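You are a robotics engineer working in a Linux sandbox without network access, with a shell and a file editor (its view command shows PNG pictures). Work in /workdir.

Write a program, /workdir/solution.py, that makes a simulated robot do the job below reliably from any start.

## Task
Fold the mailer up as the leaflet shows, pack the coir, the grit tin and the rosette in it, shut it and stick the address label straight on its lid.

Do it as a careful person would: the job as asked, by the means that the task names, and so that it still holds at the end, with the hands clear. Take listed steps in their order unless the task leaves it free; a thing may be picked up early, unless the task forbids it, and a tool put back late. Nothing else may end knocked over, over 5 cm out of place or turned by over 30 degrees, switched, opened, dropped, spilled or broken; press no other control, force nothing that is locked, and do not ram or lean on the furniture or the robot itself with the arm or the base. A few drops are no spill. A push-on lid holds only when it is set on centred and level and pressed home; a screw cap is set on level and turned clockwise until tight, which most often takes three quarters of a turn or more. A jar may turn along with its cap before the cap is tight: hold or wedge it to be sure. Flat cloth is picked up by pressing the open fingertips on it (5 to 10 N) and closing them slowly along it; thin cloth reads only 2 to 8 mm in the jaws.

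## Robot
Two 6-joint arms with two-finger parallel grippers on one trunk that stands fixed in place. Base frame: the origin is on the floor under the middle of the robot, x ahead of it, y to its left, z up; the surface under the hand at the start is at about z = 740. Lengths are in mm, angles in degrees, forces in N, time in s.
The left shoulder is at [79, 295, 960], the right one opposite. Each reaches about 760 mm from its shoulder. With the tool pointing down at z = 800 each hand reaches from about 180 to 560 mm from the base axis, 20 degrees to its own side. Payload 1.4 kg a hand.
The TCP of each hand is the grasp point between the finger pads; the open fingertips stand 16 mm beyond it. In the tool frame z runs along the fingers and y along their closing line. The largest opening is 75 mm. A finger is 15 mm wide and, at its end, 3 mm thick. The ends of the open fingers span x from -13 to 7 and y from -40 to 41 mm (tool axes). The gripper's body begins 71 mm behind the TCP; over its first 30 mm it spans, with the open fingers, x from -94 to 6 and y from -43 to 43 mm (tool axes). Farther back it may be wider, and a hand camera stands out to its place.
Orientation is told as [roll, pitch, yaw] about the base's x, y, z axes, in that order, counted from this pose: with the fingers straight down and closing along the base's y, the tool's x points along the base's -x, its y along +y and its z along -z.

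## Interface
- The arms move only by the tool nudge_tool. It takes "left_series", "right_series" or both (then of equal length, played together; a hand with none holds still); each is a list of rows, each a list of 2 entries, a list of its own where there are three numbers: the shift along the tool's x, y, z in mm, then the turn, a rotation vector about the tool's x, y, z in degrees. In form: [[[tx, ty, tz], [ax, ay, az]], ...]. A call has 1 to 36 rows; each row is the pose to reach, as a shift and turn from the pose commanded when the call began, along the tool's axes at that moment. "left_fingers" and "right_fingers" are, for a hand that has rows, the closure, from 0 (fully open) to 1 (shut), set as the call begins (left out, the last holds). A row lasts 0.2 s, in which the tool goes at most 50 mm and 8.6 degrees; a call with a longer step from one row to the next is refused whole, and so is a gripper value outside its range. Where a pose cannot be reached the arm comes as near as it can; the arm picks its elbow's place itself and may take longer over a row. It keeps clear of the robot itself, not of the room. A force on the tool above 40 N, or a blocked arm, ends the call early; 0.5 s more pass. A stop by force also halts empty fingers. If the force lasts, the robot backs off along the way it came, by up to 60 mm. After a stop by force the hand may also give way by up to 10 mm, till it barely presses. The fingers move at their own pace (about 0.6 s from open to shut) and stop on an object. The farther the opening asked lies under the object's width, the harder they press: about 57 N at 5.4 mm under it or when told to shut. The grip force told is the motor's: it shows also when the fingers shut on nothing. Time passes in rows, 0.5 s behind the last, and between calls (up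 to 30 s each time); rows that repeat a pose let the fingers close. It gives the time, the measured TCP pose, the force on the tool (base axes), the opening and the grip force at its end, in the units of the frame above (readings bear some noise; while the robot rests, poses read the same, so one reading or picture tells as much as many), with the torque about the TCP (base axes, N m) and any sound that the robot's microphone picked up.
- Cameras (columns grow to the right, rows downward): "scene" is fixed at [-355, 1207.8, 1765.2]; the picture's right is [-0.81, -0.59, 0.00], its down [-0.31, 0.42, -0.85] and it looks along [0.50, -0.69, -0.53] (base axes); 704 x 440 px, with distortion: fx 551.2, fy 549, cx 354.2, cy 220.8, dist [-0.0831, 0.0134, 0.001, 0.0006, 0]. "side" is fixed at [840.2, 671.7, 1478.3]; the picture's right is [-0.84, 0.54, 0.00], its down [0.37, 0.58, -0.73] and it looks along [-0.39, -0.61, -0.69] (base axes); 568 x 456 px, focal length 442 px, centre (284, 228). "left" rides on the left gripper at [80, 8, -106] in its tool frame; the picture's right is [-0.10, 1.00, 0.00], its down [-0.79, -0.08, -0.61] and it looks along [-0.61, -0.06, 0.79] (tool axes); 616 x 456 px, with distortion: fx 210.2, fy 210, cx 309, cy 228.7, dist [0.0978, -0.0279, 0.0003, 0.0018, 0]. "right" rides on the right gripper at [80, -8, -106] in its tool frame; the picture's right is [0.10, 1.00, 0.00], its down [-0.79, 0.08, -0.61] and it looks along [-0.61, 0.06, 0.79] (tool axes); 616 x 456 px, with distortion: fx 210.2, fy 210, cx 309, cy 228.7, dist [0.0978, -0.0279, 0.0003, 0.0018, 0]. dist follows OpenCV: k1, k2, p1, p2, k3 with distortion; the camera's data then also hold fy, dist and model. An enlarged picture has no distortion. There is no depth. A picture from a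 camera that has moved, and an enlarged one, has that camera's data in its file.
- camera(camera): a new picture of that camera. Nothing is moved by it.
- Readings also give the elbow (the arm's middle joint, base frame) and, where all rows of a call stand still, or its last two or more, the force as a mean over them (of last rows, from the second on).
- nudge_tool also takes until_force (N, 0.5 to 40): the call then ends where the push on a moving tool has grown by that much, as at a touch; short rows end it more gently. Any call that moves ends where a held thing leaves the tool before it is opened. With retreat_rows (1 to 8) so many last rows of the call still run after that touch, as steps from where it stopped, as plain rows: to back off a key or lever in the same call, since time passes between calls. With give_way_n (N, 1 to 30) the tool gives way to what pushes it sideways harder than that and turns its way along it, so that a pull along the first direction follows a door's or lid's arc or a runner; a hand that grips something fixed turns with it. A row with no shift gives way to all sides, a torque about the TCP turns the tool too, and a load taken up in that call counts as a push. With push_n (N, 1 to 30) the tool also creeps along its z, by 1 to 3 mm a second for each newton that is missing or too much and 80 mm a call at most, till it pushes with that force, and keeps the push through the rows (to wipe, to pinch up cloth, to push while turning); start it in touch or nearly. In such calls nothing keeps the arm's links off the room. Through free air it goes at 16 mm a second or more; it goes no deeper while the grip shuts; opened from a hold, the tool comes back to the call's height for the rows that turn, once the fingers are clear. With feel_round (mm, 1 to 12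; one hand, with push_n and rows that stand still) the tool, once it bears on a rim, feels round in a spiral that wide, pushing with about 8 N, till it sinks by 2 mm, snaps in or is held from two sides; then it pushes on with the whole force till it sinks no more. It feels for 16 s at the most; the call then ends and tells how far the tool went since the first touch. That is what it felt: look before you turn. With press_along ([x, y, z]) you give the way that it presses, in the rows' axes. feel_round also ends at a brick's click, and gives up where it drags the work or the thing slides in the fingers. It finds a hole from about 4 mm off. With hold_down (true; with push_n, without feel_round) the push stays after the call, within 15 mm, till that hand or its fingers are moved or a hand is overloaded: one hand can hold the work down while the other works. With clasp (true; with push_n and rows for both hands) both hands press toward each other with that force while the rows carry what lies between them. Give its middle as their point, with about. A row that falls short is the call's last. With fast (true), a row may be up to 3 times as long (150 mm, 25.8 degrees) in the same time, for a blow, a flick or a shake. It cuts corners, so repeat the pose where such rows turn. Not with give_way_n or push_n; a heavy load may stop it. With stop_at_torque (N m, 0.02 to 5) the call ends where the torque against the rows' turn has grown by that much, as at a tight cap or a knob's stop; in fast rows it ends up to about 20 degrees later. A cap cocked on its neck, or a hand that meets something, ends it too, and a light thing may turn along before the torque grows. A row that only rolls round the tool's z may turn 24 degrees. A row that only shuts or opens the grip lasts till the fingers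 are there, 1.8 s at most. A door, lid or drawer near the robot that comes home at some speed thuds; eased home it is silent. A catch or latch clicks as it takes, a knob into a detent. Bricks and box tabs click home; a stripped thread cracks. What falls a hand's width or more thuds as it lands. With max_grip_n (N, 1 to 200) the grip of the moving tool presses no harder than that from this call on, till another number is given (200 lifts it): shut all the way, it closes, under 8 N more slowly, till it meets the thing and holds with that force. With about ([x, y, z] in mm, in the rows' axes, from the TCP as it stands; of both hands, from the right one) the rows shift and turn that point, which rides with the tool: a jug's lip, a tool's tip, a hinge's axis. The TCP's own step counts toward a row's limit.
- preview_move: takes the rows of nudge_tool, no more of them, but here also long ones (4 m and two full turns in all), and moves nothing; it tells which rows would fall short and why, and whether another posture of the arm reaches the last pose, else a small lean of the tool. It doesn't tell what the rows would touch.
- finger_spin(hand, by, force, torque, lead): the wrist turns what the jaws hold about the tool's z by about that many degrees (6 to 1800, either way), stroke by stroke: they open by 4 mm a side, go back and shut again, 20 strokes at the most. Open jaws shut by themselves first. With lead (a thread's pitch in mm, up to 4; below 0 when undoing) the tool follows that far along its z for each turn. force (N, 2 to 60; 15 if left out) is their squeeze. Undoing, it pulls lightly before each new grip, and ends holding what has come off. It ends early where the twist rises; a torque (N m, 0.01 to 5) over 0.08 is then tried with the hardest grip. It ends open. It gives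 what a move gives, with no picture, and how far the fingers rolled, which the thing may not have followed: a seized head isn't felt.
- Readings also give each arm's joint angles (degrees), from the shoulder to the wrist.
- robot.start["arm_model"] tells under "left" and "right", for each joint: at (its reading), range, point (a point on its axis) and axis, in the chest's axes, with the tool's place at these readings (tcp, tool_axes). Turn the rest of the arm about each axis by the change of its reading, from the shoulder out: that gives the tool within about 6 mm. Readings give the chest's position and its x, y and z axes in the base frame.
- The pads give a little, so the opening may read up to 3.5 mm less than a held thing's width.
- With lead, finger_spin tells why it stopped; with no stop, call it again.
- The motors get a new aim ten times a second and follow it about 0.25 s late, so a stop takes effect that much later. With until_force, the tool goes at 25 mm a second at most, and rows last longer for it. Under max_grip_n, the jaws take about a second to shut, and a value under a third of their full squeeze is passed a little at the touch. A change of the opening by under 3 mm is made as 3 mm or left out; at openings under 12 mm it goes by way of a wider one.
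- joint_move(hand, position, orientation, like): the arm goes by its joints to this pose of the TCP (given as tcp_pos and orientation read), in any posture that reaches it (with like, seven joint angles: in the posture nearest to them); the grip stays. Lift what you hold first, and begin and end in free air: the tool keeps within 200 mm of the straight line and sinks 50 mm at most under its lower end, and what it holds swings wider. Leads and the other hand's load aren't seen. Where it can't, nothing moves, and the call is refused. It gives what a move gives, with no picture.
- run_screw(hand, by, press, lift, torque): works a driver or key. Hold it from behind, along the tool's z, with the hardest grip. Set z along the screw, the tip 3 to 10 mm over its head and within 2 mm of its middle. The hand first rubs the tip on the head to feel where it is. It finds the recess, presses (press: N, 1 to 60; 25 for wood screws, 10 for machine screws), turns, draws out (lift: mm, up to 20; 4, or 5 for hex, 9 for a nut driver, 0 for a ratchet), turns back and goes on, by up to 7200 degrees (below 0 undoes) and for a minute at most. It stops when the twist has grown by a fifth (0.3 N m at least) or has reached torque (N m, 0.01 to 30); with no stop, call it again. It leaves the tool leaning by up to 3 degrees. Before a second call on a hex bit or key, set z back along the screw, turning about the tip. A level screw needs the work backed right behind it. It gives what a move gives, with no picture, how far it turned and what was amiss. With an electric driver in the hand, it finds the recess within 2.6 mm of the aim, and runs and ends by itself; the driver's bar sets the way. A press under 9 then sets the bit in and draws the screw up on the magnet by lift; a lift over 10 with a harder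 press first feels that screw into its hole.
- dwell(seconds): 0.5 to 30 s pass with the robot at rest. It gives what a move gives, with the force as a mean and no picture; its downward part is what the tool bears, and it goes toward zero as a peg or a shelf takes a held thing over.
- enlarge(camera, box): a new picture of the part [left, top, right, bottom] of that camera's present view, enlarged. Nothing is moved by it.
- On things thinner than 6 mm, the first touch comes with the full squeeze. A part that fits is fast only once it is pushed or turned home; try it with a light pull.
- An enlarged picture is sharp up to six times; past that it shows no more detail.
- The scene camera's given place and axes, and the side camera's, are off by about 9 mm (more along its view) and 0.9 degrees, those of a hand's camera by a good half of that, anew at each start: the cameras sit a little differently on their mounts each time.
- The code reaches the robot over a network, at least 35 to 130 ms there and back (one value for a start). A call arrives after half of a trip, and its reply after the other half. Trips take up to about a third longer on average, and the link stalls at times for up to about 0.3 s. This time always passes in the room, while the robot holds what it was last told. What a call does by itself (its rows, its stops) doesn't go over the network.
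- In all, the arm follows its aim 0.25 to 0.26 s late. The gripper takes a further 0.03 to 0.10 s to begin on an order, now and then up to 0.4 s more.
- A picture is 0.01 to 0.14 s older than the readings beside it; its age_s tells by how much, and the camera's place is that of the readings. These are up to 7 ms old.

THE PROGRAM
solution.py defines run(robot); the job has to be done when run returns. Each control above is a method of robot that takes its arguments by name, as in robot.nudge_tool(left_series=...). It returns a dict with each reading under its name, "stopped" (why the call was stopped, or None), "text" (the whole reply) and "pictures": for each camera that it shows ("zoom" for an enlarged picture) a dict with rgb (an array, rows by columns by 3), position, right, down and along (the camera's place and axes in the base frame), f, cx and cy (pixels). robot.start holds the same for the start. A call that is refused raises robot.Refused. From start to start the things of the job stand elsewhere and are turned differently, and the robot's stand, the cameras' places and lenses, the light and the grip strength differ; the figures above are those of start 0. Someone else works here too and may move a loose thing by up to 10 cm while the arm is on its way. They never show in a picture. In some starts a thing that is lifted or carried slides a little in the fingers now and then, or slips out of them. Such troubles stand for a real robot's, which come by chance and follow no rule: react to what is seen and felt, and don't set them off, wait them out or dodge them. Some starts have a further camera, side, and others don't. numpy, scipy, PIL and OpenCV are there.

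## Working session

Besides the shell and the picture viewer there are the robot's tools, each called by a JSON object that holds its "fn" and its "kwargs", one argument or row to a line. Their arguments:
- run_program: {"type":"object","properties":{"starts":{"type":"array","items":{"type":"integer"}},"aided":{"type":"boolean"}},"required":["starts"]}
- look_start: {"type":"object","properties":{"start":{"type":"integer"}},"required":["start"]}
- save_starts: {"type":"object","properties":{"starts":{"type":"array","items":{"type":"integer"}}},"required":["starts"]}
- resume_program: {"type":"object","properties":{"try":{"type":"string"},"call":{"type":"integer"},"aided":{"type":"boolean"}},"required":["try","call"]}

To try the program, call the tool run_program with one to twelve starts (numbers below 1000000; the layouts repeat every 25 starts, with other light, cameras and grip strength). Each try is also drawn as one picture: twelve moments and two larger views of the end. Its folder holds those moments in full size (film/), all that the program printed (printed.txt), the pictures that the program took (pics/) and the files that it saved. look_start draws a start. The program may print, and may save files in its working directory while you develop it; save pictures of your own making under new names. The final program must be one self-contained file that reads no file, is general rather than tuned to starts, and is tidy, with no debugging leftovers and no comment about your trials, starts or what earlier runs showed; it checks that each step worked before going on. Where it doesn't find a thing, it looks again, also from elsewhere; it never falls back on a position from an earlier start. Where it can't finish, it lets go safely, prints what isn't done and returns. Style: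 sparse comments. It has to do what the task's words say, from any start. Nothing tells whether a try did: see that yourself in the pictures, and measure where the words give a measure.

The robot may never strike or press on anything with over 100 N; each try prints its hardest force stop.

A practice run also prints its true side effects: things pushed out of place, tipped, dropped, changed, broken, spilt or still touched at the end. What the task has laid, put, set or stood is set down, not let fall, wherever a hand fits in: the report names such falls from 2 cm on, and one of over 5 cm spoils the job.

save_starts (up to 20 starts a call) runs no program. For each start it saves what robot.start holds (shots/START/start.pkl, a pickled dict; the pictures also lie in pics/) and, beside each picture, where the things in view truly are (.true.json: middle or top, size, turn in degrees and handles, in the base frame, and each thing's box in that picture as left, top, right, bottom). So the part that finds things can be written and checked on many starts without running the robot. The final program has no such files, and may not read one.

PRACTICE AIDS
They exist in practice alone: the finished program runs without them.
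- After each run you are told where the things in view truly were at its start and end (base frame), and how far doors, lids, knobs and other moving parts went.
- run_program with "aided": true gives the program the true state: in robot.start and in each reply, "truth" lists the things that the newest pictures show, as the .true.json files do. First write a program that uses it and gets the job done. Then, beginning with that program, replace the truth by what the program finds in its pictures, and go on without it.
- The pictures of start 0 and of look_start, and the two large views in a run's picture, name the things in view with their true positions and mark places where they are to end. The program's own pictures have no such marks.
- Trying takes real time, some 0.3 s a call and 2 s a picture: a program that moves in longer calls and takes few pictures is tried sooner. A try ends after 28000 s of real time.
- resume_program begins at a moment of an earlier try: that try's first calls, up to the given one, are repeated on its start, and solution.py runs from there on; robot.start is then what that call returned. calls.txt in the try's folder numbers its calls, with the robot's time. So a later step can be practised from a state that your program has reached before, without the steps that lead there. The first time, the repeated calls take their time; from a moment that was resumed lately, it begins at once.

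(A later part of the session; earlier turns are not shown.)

```bash
cd /workdir && ls && wc -l *.py && cat solution.py && cat job.py
```

```text
__pycache__
bot.py
cat.py
chk.py
ck
core.py
crop.py
dev.py
dry.py
eye.py
hits.py
job.py
job_bak.py
job_old.py
keep
kin.py
lg
lib0.py
lint.py
model.py
pics
plotlay.py
runs
see.py
shots
solution.py
solution_play.py
start0
steps.py
t1.py
t10.py
t11.py
t12.py
t13.py
t14.py
t15.py
t2.py
t3.py
t4.py
t5.py
t6.py
t7.py
t8.py
t9.py
v
vis.py
xl.py
   176 bot.py
    10 cat.py
     4 chk.py
   124 core.py
     8 crop.py
   126 dev.py
    69 dry.py
    98 eye.py
    35 hits.py
   383 job.py
   334 job_bak.py
   182 job_old.py
    55 kin.py
   159 lib0.py
     8 lint.py
    99 model.py
    25 plotlay.py
   228 see.py
     4 solution.py
     4 solution_play.py
   206 steps.py
    26 t1.py
    19 t10.py
    25 t11.py
    17 t12.py
     6 t13.py
    23 t14.py
     7 t15.py
    12 t2.py
    32 t3.py
    11 t4.py
     9 t5.py
    18 t6.py
    14 t7.py
     7 t8.py
     9 t9.py
    16 vis.py
    14 xl.py
  2602 total
import sys; sys.path.insert(0,'/workdir')
from dev import *
from job import *
def run(robot): play(robot,STAGES)
from eye import *
def clearance(B,M,rooms):
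    "How far the things around stay from the rooms, each given as a from, to, b from, to, floor."
    P=(B.things-M.o)@M.R; free=25
    for a0,a1,b0,b1,floor in rooms:
        d=abs(P[P[:,2]>floor,:2]-((a0+a1)/2,(b0+b1)/2))-((a1-a0)/2,(b1-b0)/2)
        free=min(free,(norm(np.maximum(d,0),1)+np.minimum(d.max(1),0)).min(initial=free))
    return free
def spot(B,x,rooms,poses=lambda M:[],turn=16):
    "The place near x where the rooms are free and the poses in reach."
    now=B.place; low=[r for r in rooms if not r[4]]
    def crowding(M):
        free=clearance(B,M,rooms); passing=min(clearance(B,Frame(*(now.o+(M.o-now.o)*k)[:2],now.yaw+(M.yaw-now.yaw)*k),low) for k in (.3,.65))
        return -free+3*max(8-free,0)+3*max(3-passing,0)+.1*abs(M.o[1])+abs(M.yaw)+.5*abs(M.o[0]-x)
    places=[Frame(x+dx,y,yaw) for dx in (-30,-15,0,15) for y in range(-130,141,10) for yaw in range(-turn,turn+1,4)]; best=np.inf,None
    for cost,M in sorted(zip(map(crowding,places),places),key=lambda c:c[0]):
        if cost>=best[0]: break
        cost+=4*max(0,5-min((margin(h,pose) for h,pose in poses(M)),default=5))
        if cost<best[0]: best=cost,M
    best[1].cost=best[0]
    return best[1]
def room(h,a0,a1,b,floor): return a0,a1,*sorted((0,SG[h]*b)),floor
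def flap(h): return room(h,-66,66,249,0)
def drag(B,T,a,b,z=0):
    "Two fingertips press on the card and slide it to T."
    def P(F,h,up,pitch=None):
        A=rv((0,-(pitches[h] if pitch is None else pitch),0))@DOWN
        return F.o+F.axes(h)@(a,b,z+up)-A@TIP,A
    pitches={h:max((0,10,20,30),key=lambda v:min(8,margin(h,P(B.place,h,90,v),P(T,h,70,v)))) for h in SG}
    for _ in range(3):
        B.travel({h:P(B.place,h,90) for h in SG},{L:0,R:0}); M=look(B,L)
        if norm(P(M,L,90)[0]-B.cmd[L][0])<25: break
    B.go({h:P(M,h,14) for h in SG},rest=1)
    for h in SG: B.feel(h)
    goal={h:B.pose(h)[0]+P(T,h,0)[0]-P(M,h,0)[0] for h in SG}
    for _ in range(3):
        d={h:(goal[h]-B.pose(h)[0])*(1,1,0) for h in SG}; far=max(map(norm,d.values())); n=int(far/12)+1
        if far<5: break
        B.shift({h:[d[h]*min(1,i/n) for i in range(1,n+2)] for h in SG},push_n=6,along=-UP)
    for h in SG: B.level(h)
    B.shift({h:[UP*z for z in (4,15,40,70)] for h in SG}); B.expect(T)
    B.travel({h:lookout(T,h) for h in SG}); look(B,L,15)
def off(M,T): return norm(M.o-T.o)+3*abs(M.yaw-T.yaw)
def pry_pose(M,h,z,roll=0):
    return turned(M(h,(206,162,z),lean(-15.6,5.7),pad=(0,37.5,0)),M.o+M.axes(h)@(206,95,0),M.R[:,0]*SG[h]*roll)
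def pry(B,h):
    "One fingertip pins the lid, the other bears on the wing's edge, and the hand rolls the wing up."
    P=lambda M,z: pry_pose(M,h,z)
    M=approach(B,h,lambda M:P(M,80),75); B.go({h:P(M,22)},rest=1); B.settle(h); B.go({h:P(M,10)}); B.feel(h)
    inward=-M.axes(h)[:,1]; axis=np.cross(UP,inward); half=vec(0,37.5*np.sign(B.cmd[h][1][:,1]@inward),0); p=B.pose(h)[0]
    B.shift({h:[inward*min(24,5*i) for i in range(1,8)]},push_n=3,along=-UP)
    B.shift({h:[-inward*(18-(B.pose(h)[0]-p)@inward)]*2},push_n=3,along=-UP)
    press=dict(push_n=21,along=-UP); B.shift({h:[0*UP]*5},**press)
    for _ in range(12):
        if vec(*B.last[h+'_moment'])@axis<-.0075*B.force(h)[2]: break
        B.turn(h,axis,1.2,TIP-half,**press)
    B.jaws(h,0,6,max_grip_n=9,**press)
    held=B.width(h)>62
    if held: B.turn(h,axis,36,TIP+half,**press)
    B.jaws(h,75,max_grip_n=200); B.sync(h); B.shift({h:[(UP-inward*.4)*z for z in (4,8,12,25,40)]}); B.sync(h)
    return held
def wing_pose(M,h,wall,lid,wing,skew=0,r=69,out=0,z=0):
    "The hand on its wing. wall and lid are counted from the table, and skew turns the hand in the wing's plane."
    run=vec(cd(lid),0,sd(lid)); across=vec(0,cd(wing),0)+vec(-sd(lid),0,cd(lid))*sd(wing)
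    return M(h,vec(64+69*cd(wall),93+out,1.5+69*sd(wall)+z)+r*run+56*across,across*cd(skew)+run*sd(skew),-run,vec(-3,0,-2))
def pinch_wing(B,h):
    B.expect(**{h+'_wing':12}); M=approach(B,h,lambda M:wing_pose(M,h,0,0,35,out=45,z=75),46,**{h+'_wing':8})
    P=lambda out,z=0: wing_pose(M,h,0,0,35,out=out,z=z)
    B.go({h:[P(32,30),P(32,8)]},{h:46},rest=1); B.settle(h); B.feel(h,4); inward=-M.axes(h)[:,1]
    B.shift({h:[5*UP]*2+[5*UP+inward*min(32,8*i) for i in range(1,6)]}); B.jaws(h,0,4); B.cmd[h]=P(0)[0]+B.cmd[h][0]-B.pose(h)[0],B.cmd[h][1]
    return B.width(h)>1
def wing_spot(B,h):
    poses=lambda M:[(h,pose) for pose in (pry_pose(M,h,12,44),wing_pose(M,h,0,0,35,out=32),wing_pose(M,h,45,45,26,3),wing_pose(M,h,70,70,20,10),wing_pose(M,h,46,46,18,16))]
    return spot(B,310,[flap(L),flap(R),room(h,140,270,275,50)],poses)
def crease_spot(B,h):
    o=OTHER[h]; grips=[(46,46,18,16),(144,144,-10,32),(88,68,14,32)]
    return spot(B,405,[flap(L),flap(R)],lambda M:[(h,wing_pose(M,h,*v)) for v in grips]+[(o,crease_pose(M,o,22,50,56))])
def crease_pose(M,h,a,b,z,ahead=7): return M(h,(a,b,z),lean(ahead,5),0)
def take_wing(B):
    "Gets a wing between one hand's fingers."
    B.first=h=min(SG,key=lambda h:wing_spot(B,h).cost+crease_spot(B,h).cost)
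    T=wing_spot(B,h)
    for _ in range(6):
        for _ in range(3):
            if off(B.place,T)>13: drag(B,T,10,135)
        if not pry(B,h): continue
        if pinch_wing(B,h): return
        B.jaws(h,46); B.go({h:lifted(drawn(B.cmd[h],40),60)}); review(B,h,**{h+'_wing':8})
    raise Failed('the blank could not be lifted')
def raise_back(B):
    "Swings the back wall up by the wing while the other hand pins the base."
    h=B.first; o=OTHER[h]; M=B.place
    G=lambda angle,wing,skew=0,**k: wing_pose(M,h,angle,angle,wing,skew,**k)
    H=lambda z: M(o,(-35,35,z),lean(-20,10),0)
    B.travel({o:H(90)},{o:0}); B.go({o:H(14)},rest=1); B.hold(o,22)
    B.go({h:[G(*v) for v in [(12,33),(25,30),(45,26,3),(70,20,10),(90,15,22),(70,16,20),(46,18,16)]]},step=12,rest=1); B.unhold(o,30*UP)
    M=crease_spot(B,h); B.go({h:G(46,18,16),o:H(40)},step=15); B.go({o:H(14)},rest=1); B.hold(o,22)
    B.go({h:[G(70,16,22),G(90,10,30),G(104,0,32),G(106,0,32,z=-10)]},step=12,rest=1); B.unhold(o,M.axes(o)@(-12,10,25))
    B.go({o:[M(o,(-55,120,60),lean(-20,10),0),M(o,(-45,210,130),lean(-14,8),0)]})
    B.go({h:[G(125,-5,32,z=-10),G(144,-10,32,z=-10)],o:M(o,(40,220,130),lean(-3,5),0)},step=16,rest=1)
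    B.expect(M,back=140,lid=0,**{h+'_wing':-10})
    need(B.width(h)>1,'the wing slipped out')
def crease_back(B):
    "Presses the back wall nearly flat, so that it springs back to upright."
    h=B.first; o=OTHER[h]; M=look(B,o,12,free=False,back=10,lid=10,**{h+'_wing':8})
    G=lambda wall,lid,wing=-10,force=0,z=0: lead(h,wing_pose(M,h,wall,lid,wing,32,66,z=z),force*M.R@(sd(lid),0,-cd(lid)))
    P=lambda *v: crease_pose(M,o,*v)
    B.go({o:[P(22,50,110,0),P(22,50,56)]},rest=1)
    for wall,force in ((142,3),(156,7),(167,6),(173,6),(178,5)):
        B.go({h:G(min(wall,160),138,z=-4),o:lead(o,P(64+57*cd(wall),50,2+60*sd(wall)),M.R@(-force,0,-2*force),TIP)},step=5,rest=1)
    B.go({h:[G(158,120,-3,3),G(158,102,4,4)]},step=8,rest=1)
    B.go({h:[G(155,130,-6),G(140,132,-8,0,-5)],o:[B.cmd[o],P(20,50,60)]},step=12); B.go({o:[P(40,70,110,0),P(90,230,130,0)]})
    B.go({h:[G(120,100,2,0,-4),G(100,76,12)]},step=12,rest=1); B.expect(M,back=100,lid=-22,left_back_ear=-40,right_back_ear=-40,**{h+'_wing':12})
    review(B,o,75,shift=12,tilt=4,back=8,lid=8,**{h+'_wing':8})
def wall_pose(M,h,angle,wall=None,depth=34,width=0):
    "The hand at an angle to the base, with the front wall's edge on the lower finger."
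    wall=angle if wall is None else wall; up=vec(-cd(angle),0,sd(angle))
    return M(h,vec(-64-69.5*cd(wall),52,1.5+69.5*sd(wall))-depth*up+width/2*vec(sd(angle),0,cd(angle)),up*cd(24)+(0,sd(24),0),0)
def raise_front(B):
    "The box is lifted by the wing, so that the other hand can take the front wall and stand it up."
    h=B.first; o=OTHER[h]; M=B.place; lift=lambda pose,k=1: lifted(turned(pose,M.o+M.axes(h)@(0,-246,0),M.R[:,0]*SG[h]*10*k),25*k)
    B.go({h:[lift(wing_pose(M,h,88,68,18,32,66),k) for k in (.5,1)]},step=12,rest=1); B.box=Mailer(*lift((M.o,M.R)),B.box.A); B.expect(back=90,**{h+'_wing':15})
    look(B,o,12,4,back=8,lid=6,**{h+'_wing':5}); F=B.place; F.o,F.R=B.box.o,B.box.R
    depth=min(34,((F.o+F.axes(o)@(-133.5,52,0))[2]-TABLE-14)/sd(60))
    B.travel({o:wall_pose(F,o,60,0,-45,56)},{o:75}); B.settle(o); B.go({o:wall_pose(F,o,60,0,depth,58)},step=12,rest=1)
    for wall,width in ((10,45),(28,24),(60,0)): B.insist({o:wall_pose(F,o,60,wall,34,width)},{o:width},rest=2)
    need(B.width(o)>1,'the front wall was missed')
    M=B.place; B.jaws(h,36); B.go({h:drawn(B.cmd[h],42)},step=15)
    B.go({o:wall_pose(M,o,97)},step=10,turn=4,rest=1)
    B.expect(M,front=87,**{h+'_wing':10}); review(B,h,0,shift=12,back=6,lid=6,**{h+'_wing':8})
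def tow(B,h,T):
    "Slides the box, held by a wall, to T."
    B.go({h:carried(B.cmd[h],B.place,T)},step=15,turn=4,rest=2); B.expect(T)
# For each angle of an ear: how far out and how high it is pushed, and the hand's heading and leans.
BACK_EAR=vec((-46,50,26,265,4,46),(0,46,26,240,10,44),(30,42,29,220,2,45),(60,38,34,198,-24,40),(90,36,36,197,-34,22),(170,44,36,198,-37,20))
FRONT_EAR=vec((0,42,36,208,-6,8),(90,42,36,208,-2,15),(170,44,36,208,0,21))
def ear_pose(M,h,end,wall,angle,gap=4,force=0,beyond=0,up=0):
    "end is -1 for a front ear and 1 for a back ear."
    angles,*table=(BACK_EAR if end>0 else FRONT_EAR).T; r,z,cam,ahead,out=(np.interp(angle,angles,v) for v in table); r+=beyond
    n=vec(-end*cd(angle),-sd(angle),0); p=vec(end*(64+z*cd(wall)/sd(wall)-r*sd(angle)),100+r*cd(angle),z+up)-n*gap
    return lead(h,M(h,p,lean(ahead,out),cam,vec(4,0,16)),M.axes(h)@n*force)
def ear_reach(h): return lambda M:[(h,ear_pose(M,h,end,88,angle,gap)) for end,angle,gap in ((1,-46,28),(1,90,4),(1,176,4),(-1,0,24),(-1,176,4))]
def fold_ear(B,h,end):
    "Bends an ear far enough in to stay in."
    wall='back' if end>0 else 'front'; ear=h+' '+wall+' ear'; start=-46 if end>0 and B.box.A[ear]<20 else 0; M=B.place
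    P=lambda *v,**k: ear_pose(M,h,end,B.box.A[wall],*v,**k)
    behind=[M(h,(45,205,112),lean(-14,32),245),P(start,28,beyond=45,up=25),P(start,28,beyond=42),P(start,28,beyond=4)] if end>0 else [P(0,24,beyond=10,up=75),P(0,24,beyond=8)]
    B.travel({h:behind[0]},{h:0}); B.go({h:behind[1:]},rest=1)
    B.go({h:[P(a,4,2) for a in (start,start/2,0,30,60,90,120,140,160)]+[P(176,4,5)]},step=8,rest=2)
    B.go({h:[P(140),P(110),P(100,up=25),P(100,up=70)]},step=15,rest=1)
    B.expect(**{ear:85}); look(B,h,12,front=2,back=3,lid=3,**{h+'_front_ear':35 if end<0 else 2,h+'_back_ear':45 if end>0 else 5})
def fold_ears(B,h):
    for end,ear in ((1,' back ear'),(-1,' front ear')):
        for _ in range(3):
            if B.box.A[h+ear]<62: fold_ear(B,h,end)
        need(B.box.A[h+ear]>=62,'the '+h+ear+' does not stay in')
    B.travel({h:B.place(h,(-40,140,150),lean(-15,15),-130)})
def stand_walls(B,h):
    "Sets the front wall upright with the hand that holds it, and pushes the back wall upright by the wing."
    o=OTHER[h]
    for _ in range(4):
        M=review(B,h,front=5,back=5,lid=4,**{h+'_front_ear':5,h+'_back_ear':5}); A=B.box.A; more=88.5-A['front']
        if abs(more)<2 and A['back']>86: break
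        if abs(more)>=2: B.go({o:turned(B.cmd[o],M.o-64*M.R[:,0],M.R[:,1]*more)},rest=2); B.expect(front=88)
        if A['back']<=86:
            lid=A['back']+A['lid']; P=lambda a,b: M(h,(64+a+66*cd(lid),b,70+66*sd(lid)),slant(40,0),(0,0,-1))
            B.travel({h:P(40,200)}); B.go({h:[P(45,125),P(-45,125),P(10,125),P(10,200)]},step=12); B.expect(back=89)
def side_pose(M,h,b,z,out=0,w=0,force=(0,0),finger=-1,ahead=-29,a=-12):
    "finger is -1 for the inner finger and 1 for the outer one."
    up=unit(vec(np.tan(np.radians(ahead)),sd(out),cd(out)))
    return lead(h,M(h,(a,b,z),up,pad=vec(0,finger*cd(out),-finger*sd(out))*(w/2+1e-3)),M.axes(h)@vec(0,*force),TIP)
def hold_ears(B,h):
    "Pinches both ears where they meet, which keeps the front and back walls up."
    S=lambda M,b,z,a=2: side_pose(M,h,b,z,ahead=-34,a=a)
    M=approach(B,h,lambda M:S(M,130,110,-12),46,**{h+'_front_ear':5,h+'_back_ear':5})
    B.go({h:[S(M,106,90,-8),S(M,106,40),S(M,106,13)]},rest=1); B.settle(h)
    B.go({h:S(M,100,13)},{h:20},rest=1); B.settle(h); B.jaws(h,0)
    need(B.width(h)>1,'the ears were missed'); B.expect(**{h+'_front_ear':90,h+'_back_ear':90})
def let_go(B,h,width=36):
    B.jaws(h,width); B.sync(h); B.leave(h,[drawn(B.cmd[h],15),lifted(drawn(B.cmd[h],15),95)])
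def raise_side(B,h,tilt=15):
    "The other hand tips the box, so that a finger gets under the side flap and stands it up."
    o=OTHER[h]; flat=B.cmd[o]; M=approach(B,h,lambda M:side_pose(M,h,235,165,30),0); S=lambda *a,**k: side_pose(M,h,*a,**k)
    def tipped(angle): return turned(flat,flat[0]+flat[1]@TIP,M.R@(SG[h]*angle,0,0))
    def P(angle,outer,out,r=60,gap=3,force=3):
        a=angle+outer; hinge=vec(-100+203*cd(angle),203*sd(angle))
        return S(*hinge+r*vec(cd(a),sd(a))+gap*vec(sd(a),-cd(a)),out,force=force*vec(-sd(a),cd(a)))
    B.go({h:S(255,175,35),o:tipped(tilt)},turn=3,rest=1)
    B.go({h:[S(270,130,50),S(262,80,58)]},rest=1); B.go({h:P(tilt,0,62,60,10,0)},step=12,rest=1)
    for v in [(tilt,20,56),(tilt*.6,40,52),(0,62,48),(0,88,45)]:
        B.go({h:P(*v),o:tipped(v[0])},step=8,turn=3,rest=1)
def roll(B,h):
    "Rolls the inner wall over the ears and squeezes it down."
    M=B.place; S=lambda *a,**k: side_pose(M,h,*a,**k)
    B.go({h:S(110,105,42,0,(-3,0))},step=8,rest=1); B.go({h:S(104,110,42,75,(-3,0))},{h:75},step=8,rest=1)
    B.go({h:[S(72,102,45,75,(-3,-2)),S(54,72,45,75,(0,-4))]},step=8,rest=1)
    for w,out,z in [(60,34,22),(52,18,15),(46,0,9),(32,0,9),(20,0,10),(0,0,10)]:
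        B.insist({h:S(106,z,out,max(w,10),(0,0),1)},{h:w},rest=2)
    B.jaws(h,36); B.go({h:[S(100,60),S(100,100)]}); B.expect(**{h+'_outer':90,h+'_top':85,h+'_inner':95})
def seat(B,h):
    "Strokes the double wall down till its tabs are in their slots."
    M=look(B,h,5); S=lambda z,**k: side_pose(M,h,100,z,**k); stroke=dict(ahead=-25,a=-5)
    B.go({h:S(48,**stroke)},{h:26},rest=1); B.settle(h); B.jaws(h,0,6,max_grip_n=12)
    B.go({h:S(33,**stroke)},step=3,rest=1); B.jaws(h,26,max_grip_n=200); B.sync(h)
    B.go({h:S(92)}); B.go({h:S(84,a=5)},{h:0},rest=2); B.settle(h); B.hold(h,22); B.unhold(h,25*UP)
    B.expect(**{h+'_outer':90,h+'_top':91,h+'_inner':88})
def hold_side(B,h):
    M=look(B,h,5); S=lambda z: side_pose(M,h,100,z,ahead=-30,a=0)
    B.go({h:S(95)},{h:36},rest=1); B.go({h:S(30)},rest=1); B.settle(h); B.jaws(h,0)
    need(B.width(h)>5,'the side wall was missed')
def side_rooms(h): return [room(h,-150,110,275,50),room(h,-110,70,330,76)]
def side_reach(h): return lambda M:[(h,side_pose(M,h,*v)) for v in ((235,165,30),(262,80,58),(160,60,62),(54,72,45,75),(100,92))]
def first_ears(B):
    h=B.first; o=OTHER[h]
    tow(B,o,spot(B,385,[flap(L),flap(R),side_rooms(h)[0]],ear_reach(h))); B.hold(o,18); B.expect(front=87); review(B,h)
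    fold_ears(B,h); stand_walls(B,h); hold_ears(B,h); B.unhold(o,0*UP); let_go(B,o,30)
def second_ears(B):
    h=B.first; o=OTHER[h]; review(B,o,0,front=3)
    tow(B,h,spot(B,385,[flap(L),flap(R),*side_rooms(o)],lambda M:ear_reach(o)(M)+side_reach(o)(M))); review(B,o); fold_ears(B,o)
def lock_side(B,h):
    raise_side(B,h); roll(B,h); seat(B,h)
def first_side(B):
    o=OTHER[B.first]; lock_side(B,o); hold_side(B,o); let_go(B,B.first,40)
    B.expect(**{B.first+'_front_ear':84,B.first+'_back_ear':80})
def second_side(B):
    h=B.first; o=OTHER[h]; review(B,h,0,**{h+'_front_ear':8,h+'_back_ear':8})
    tow(B,o,spot(B,385,[flap(h),room(o,-120,70,170,0),*side_rooms(h)],side_reach(h))); lock_side(B,h)
    tow(B,o,Frame(375,10,0)); let_go(B,o,40); B.travel({h:lookout(B.place,h)}); review(B,o)
# For each of the goods: its widths, where along the box it lands and where it is slid to, and the hand's lean.
GOODS={'coir':((44,64),-49,-49,20),'grit tin':((51,),21,10,14),'rosette':((43,),65,59,8)}
def grasp(place,side,tilt):
    "A hand that closes across side and leans toward it, with its fingertips at place."
    T=axes(-UP*cd(tilt)-side*sd(tilt),side)
    return place-T@vec(3,0,16),T
def best_grasp(name,F):
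    "The heading, lean and width with which a thing is best taken."
    widths,_,_,least=GOODS[name]; turns=[(F.yaw+90*k,widths[k%2]) for k in range(4)] if name=='coir' else [(turn,widths[0]) for turn in range(0,360,15)]
    def worth(g):
        reach=margin(L,*(grasp(F.o+UP*z,g[0],g[1]) for z in (10,80)))
        return min(reach,8)+reach/50+g[0][1]/4-(g[1]-least)/3-(g[2]-widths[0])/2
    return max(((rv(UP*turn)[:,0],least+more,width) for turn,width in turns for more in (0,6,12)),key=worth)
def fetch(B,name):
    "Takes one of the goods off the board; gives the lean of the hand."
    side,tilt,width=best_grasp(name,B.seen[name]); opening=min(75,width+24)
    F=close_in(B,L,name,lambda F:grasp(F.o+UP*80,*best_grasp(name,F)[:2]),opening)
    side,tilt,width=min((best_grasp(name,F),(side,tilt,width)),key=lambda g:(name!='coir')*-g[0]@B.cmd[L][1][:,0]); G=lambda z: grasp(F.o+UP*z,side,tilt)
    B.go({L:G(45)},{L:min(75,width+24)},rest=1); B.settle(L); B.go({L:G(16)},step=12,rest=1); B.settle(L,tries=1); B.feel(L,4); foot=B.tip(L)[2]-TABLE
    need(foot<20,'a finger landed on the '+name)
    B.go({L:G(foot+4)},rest=1); B.jaws(L,0,6,max_grip_n=12); need(abs(B.width(L)-width)<8,'the '+name+' was missed')
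    need(B.go({L:[G(foot+20),G(75)]},step=15),'the '+name+' slipped')
    return tilt
def put(B,name,tilt):
    _,land,b,_=GOODS[name]; P=lambda M,b,z: grasp(M.o+M.R@(-2,b,z),M.R[:,1],tilt)
    B.travel({L:P(B.place,190,100)},step=25); M=approach(B,L,lambda M:P(M,land,105)); B.settle(L)
    need(B.go({L:[P(M,land,30),P(M,land,10),P(M,b,8)]},step=12,rest=1),'the '+name+' did not go in')
    B.jaws(L,B.width(L)+8,max_grip_n=200); B.go({L:[P(M,b+10*sd(tilt),25),P(M,b+30*sd(tilt),115)]},step=20)
def unpacked(B):
    "The goods that are not seen in the box."
    M=approach(B,L,lambda M:M(L,(-15,20,135),lean(-15,5)),0); cam=B.shot(L).view(B.err)
    for name in GOODS: B.judge_thing(name,spy(cam,name,3,M,90),cam)  #D
    return [name for name in GOODS if spy(cam,name,3,M,90) is None]
def pack(B):
    left=list(GOODS); scout(B,L,*left)  #D
    for name in left: put(B,name,fetch(B,name))
    need(not unpacked(B),'not packed')
def lid_angle(B): return B.box.A['back']+B.box.A['lid']-90
def on_lid(lid,u,v=0):
    "A point u along the lid from its hinge and v off its inner face; lid is counted from upright."
    return vec(64-u*sd(lid)-v*cd(lid),0,70+u*cd(lid)-v*sd(lid))
def hold_front(B,h,b,out):
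    P=lambda M,z,a=-63: M(h,(a,b,z),lean(0,out),0)
    M=approach(B,h,lambda M:P(M,120,-80),30); B.go({h:[P(M,85),P(M,45)]},rest=1); B.settle(h); B.jaws(h,0)
    need(B.width(h)>1,'the front wall was missed')
def leave_front(B,h):
    B.jaws(h,30); B.sync(h); B.shift({h:[B.place.axes(h)@(-z/8,z/3,z) for z in (10,30,50,80,110)]}); B.travel({h:lookout(B.place,h)})
def turn_wing(B,h):
    "Pinches a wing and turns it forward."
    M=B.place; lid=lid_angle(B); wing=max(B.box.A[h+' wing'],-lid/2); P=lambda lid,wing: wing_pose(M,h,90,90+lid,wing,38,72)
    B.travel({h:drawn(P(lid,wing),60)},{h:44}); B.go({h:P(lid,wing)},rest=1); B.jaws(h,0)
    if B.width(h)>1: B.go({h:[P(lid+(8-lid)*k,wing+(104-wing)*k) for k in (.25,.5,.75,1)]+[P(4,80),P(0,56)]},step=12,rest=1)
    B.jaws(h,30); B.leave(h,drawn(B.cmd[h],55))
    B.expect(lid=lid/2+90-B.box.A['back'],**{h+'_wing':45}); review(B,h,0,shift=12,lid=8,**{h+'_wing':22})
def squeeze_wing(B,h):
    "The front finger pushes a wing inward, and the jaws press it onto the lid."
    M=B.place; lid=lid_angle(B); run=on_lid(lid,1)-on_lid(lid,0)
    def P(b,ahead,width,force=0):
        pose=M(h,on_lid(lid,64,ahead-width/2)+(0,b,0),run*sd(24)+(0,cd(24),0),-run)
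        return lead(h,pose,M.axes(h)@(0,-force,0),TIP)
    B.travel({h:drawn(P(150,36,60),45)},{h:60}); B.go({h:P(150,36,60)},rest=1); B.settle(h); B.go({h:[P(75,34,60,2),P(54,26,60,2)]},step=10,rest=1)
    for b,ahead,width in ((49,22,42),(48,19,29),(48,15,19)): B.insist({h:P(b,ahead,width,1)},{h:width},rest=2)
    B.insist({h:P(56,28,46)},{h:46}); B.leave(h,[P(105,32,46),drawn(P(130,32,46),50)])
    B.expect(**{h+'_wing':85}); review(B,h,0,shift=12,lid=8,**{h+'_wing':22})
def fold_wing(B,h):
    review(B,h,0,lid=8,**{h+'_wing':8})
    for _ in range(5):
        if B.box.A[h+' wing']<40: turn_wing(B,h)
        elif B.box.A[h+' wing']<78: squeeze_wing(B,h)
    need(B.box.A[h+' wing']>70,'the '+h+' wing does not stay in')
def fold_flaps(B):
    B.travel({L:lookout(B.place,L)}); hold_front(B,R,66,23); fold_wing(B,L); leave_front(B,R); hold_front(B,L,52,42); fold_wing(B,R)
def tuck(B):  #D
    for _ in range(3):
        if B.box.A['tuck']<35: fold_tuck(B,R)
    leave_front(B,L); need(B.box.A['tuck']>30,'the tuck flap does not stay in')
def way(angle): return vec(-sd(angle),0,cd(angle))
def tuck_pose(M,h,lid,angle):
    "The hand on the tuck flap, whose angle is counted from upright."
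    out=np.interp(angle,[20,70],[38,28])
    return M(h,on_lid(lid,125)+30*way(angle)+(0,35,0),way(max(angle,3))*cd(out)+(0,sd(out),0),0)
def fold_tuck(B,h):
    M=review(B,h,56,lid=8,tuck=8); lid=lid_angle(B); now=lid+B.box.A['tuck']; P=lambda *v: tuck_pose(M,h,*v)
    B.travel({h:drawn(P(lid,now),70)}); B.go({h:P(lid,now)},rest=1); B.jaws(h,0)
    if B.width(h)>1: B.go({h:[P(-5,max(now,25)),P(-8,50),P(-12,76),P(-30,80),P(-10,62),P(-5,48)]},step=12,turn=5,rest=1)
    B.jaws(h,30); B.leave(h,drawn(B.cmd[h],70),rest=1); B.expect(lid=-10,tuck=50); review(B,h,shift=12,lid=8,tuck=22)
def shut_pose(M,h,lid,tuck,width,tilt,force=0,gap=2):
    "The near fingertip on the tuck flap."
    pose=M(h,on_lid(lid,125)+45*way(lid+tuck)-gap*way(lid+tuck+90)+(0,10,0),lean(-tilt,8),0,pad=way(tilt+90)*width/2)
    return lead(h,pose,M.R@way(lid+tuck+90)*force,TIP)
def shut(B,h):
    "One hand tips the lid forward and bends the tuck flap in; the other presses the lid home."
    o=OTHER[h]; M=B.place; lid=lid_angle(B); tuck=B.box.A['tuck']; P=lambda *v: shut_pose(M,h,*v); start=P(lid,tuck,75,28,0,18)
    B.travel({h:drawn(start,35)},{h:75}); B.go({h:start},rest=1); B.settle(h)
    B.go({h:[P(lid+4,tuck,75,26),P(20,tuck+8,75,20,1),P(22,80,75,17,2)]},step=8,rest=1)
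    for v in [(22,92,62,14,3),(22,106,53,12,3),(22,120,46,10,2),(23,133,38,9,1),(24,148,28,8)]: B.insist({h:P(*v)},{h:v[2]},step=8,rest=1)
    for lid in (36,48,58,66,72): B.insist({h:P(lid,148,28,lid-20)},step=8,rest=1)
    Q=lambda lid,gap: M(o,on_lid(lid,55,-gap)+(0,45,0),lean(-3,25),0)
    B.travel({o:Q(72,70)},{o:0}); B.go({o:Q(72,0)},step=10,rest=1); B.insist({h:drawn(B.cmd[h],50)},step=8,rest=1)
    B.go({o:[Q(lid,-3) for lid in (80,86,92)]},step=5,rest=1); B.hold(o,15)
    B.go({h:lifted(carried(B.cmd[h],M,M.moved(-20,SG[h]*60)),20)}); B.travel({h:lookout(M,h)}); B.unhold(o,70*UP)
    B.expect(lid=90,tuck=90,left_wing=90,right_wing=90); review(B,o,shift=15,lid=6)
def shut_box(B): shut(B,L)
def label_pose(F,grip,tilt,z,back=0,a=0,roll=0):
    "The right hand on a front corner of the label, which is bent up by tilt; z is the height of the bend."
    slew,corner=grip; end=way(90-tilt); up=end*cd(slew)+(0,corner*sd(slew),0); bend=vec(a-15.3,39*corner,z)
    pose=F(R,bend+end*16+up*back,up,np.cross(way(-tilt),up)*corner)
    return turned(pose,F.o+F.axes(R)@(bend*(1,.45,1)),-roll*corner*F.R[:,0])
PEEL=[(26,71,28),(22,71),(22,90,0,0,8),(28,135)]
def label_grips(F):
    "How far the hand slews outward and which corner it takes, the best first."
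    worth=lambda grip: min(10,margin(R,*[label_pose(F,grip,*v) for v in PEEL]))-abs(grip[0])/8
    return sorted([(slew,corner) for slew in range(-20,41,5) for corner in (1,-1)],key=worth,reverse=True)
def stick_pose(M,grip,z,back=0): return label_pose(M,grip,36,70+z,back,61.3-np.sqrt(61.3**2-min(z,36)**2))
def press_pose(M,a,b,z): return M(L,(a,b,70+z),lean(5,20),0)
def watch_pose(M): return M(L,(50,105,175),lean(0,15))
def turn_box(B):
    "Turns the shut box so that the hand with the label can reach its lid."
    grip=label_grips(B.seen['label'])[0]
    poses=lambda M:[(R,stick_pose(M,grip,*v)) for v in ((55,),(2,),(2,40))]+[(L,press_pose(M,32,-33,10)),(L,watch_pose(M))]
    T=spot(B,410,[(-80,80,-120,120,0)],poses,48)
    print(grip,T.o,T.yaw,T.cost)  #D
    for _ in range(3):
        if off(B.place,T)>25: drag(B,T,0,75,70)
def peel(B):
    "Pinches a corner of the label that stands over the feeder, and peels it up from there."
    park(B,L,R); F=close_in(B,R,'label',lambda F:F(R,(-45,0,165),lean(-10,0)),36); grips=label_grips(F)
    grip=next((g for g in grips[:14] if all(B.reaches(R,label_pose(F,g,*v)) for v in PEEL)),grips[0]); P=lambda *v,**k: label_pose(F,grip,*v,**k); B.grip=grip
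    print(grip)  #D
    B.travel({R:P(35,110,30)},{R:36}); B.travel({R:P(*PEEL[0])}); B.settle(R); B.go({R:P(22,71)},step=10,rest=1); B.settle(R)
    B.go({R:P(22,75)},{R:14},rest=2); B.jaws(R,0,4); pinched=B.tip(R)[2]
    for z,roll in ((79,2),(83,4),(86,6),(88,8),(90,10),(92,12)):
        B.go({R:P(22,z,roll=roll)},step=10,rest=2)
        if B.tip(R)[2]>pinched+7: break
    for z in (96,104): B.go({R:P(22,z)},step=10,rest=2); need(B.force(R)[2]>-14,'the label does not come off')
    B.go({R:P(*PEEL[3])},step=12,turn=2); B.go({R:P(36,150)},step=12,turn=2)
def stick(B):
    "Lays the label's far end on the lid, pins it and draws the fingers off the near end."
    grip=B.grip; b=-33*grip[1]; M=review(B,L,0)
    B.travel({R:stick_pose(M,grip,75)},step=20); B.go({R:stick_pose(M,grip,55)},rest=1); B.settle(R)
    B.travel({L:watch_pose(M)}); B.keep_label(L,'a2'); B.pic(R,'a3')
    B.go({R:[stick_pose(M,grip,z) for z in (36,28,20,11,2)]},step=4,rest=2); B.keep_label(L,'a4')
    B.travel({L:press_pose(M,32,0,50)}); dab(B,M,32,0); dab(B,M,32,b); B.go({L:[press_pose(M,20,b,12),press_pose(M,8,b,8)]},rest=1); B.hold(L,15)
    B.jaws(R,12); B.go({R:stick_pose(M,grip,2,40)},step=5,rest=1); B.unhold(L,25*UP); B.go({R:stick_pose(M,grip,65,50)}); B.travel({R:lookout(M,R)})
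    B.pic(R,'a5')
def dab(B,M,a,b):
    B.go({L:[lifted(B.cmd[L],max(0,TABLE+85-B.tip(L)[2])),press_pose(M,a,b,15),press_pose(M,a,b,3)]},step=15); B.shift({L:[0*UP]*5},push_n=12,along=-UP); B.sync(L)
def press(B):
    M=B.place
    for a,b in [(0,0),(-30,0),(-30,33),(0,33),(30,33),(30,0),(30,-33),(0,-33),(-30,-33)]: dab(B,M,a,b)
    B.go({L:press_pose(M,0,0,60)}); review(B,L); B.pic(L,'a6'); B.pic(R,'a7')
def prepare(B):
    B.box=survey(B); B.set_gauge(B.box)  #D
    scout(B,L,*GOODS); scout(B,R,'label'); B.things=obstacles(B)
STAGES=[prepare,take_wing,raise_back,crease_back,raise_front,first_ears,second_ears,first_side,second_side,pack,fold_flaps,tuck,shut_box,turn_box,peel,stick,press]
```

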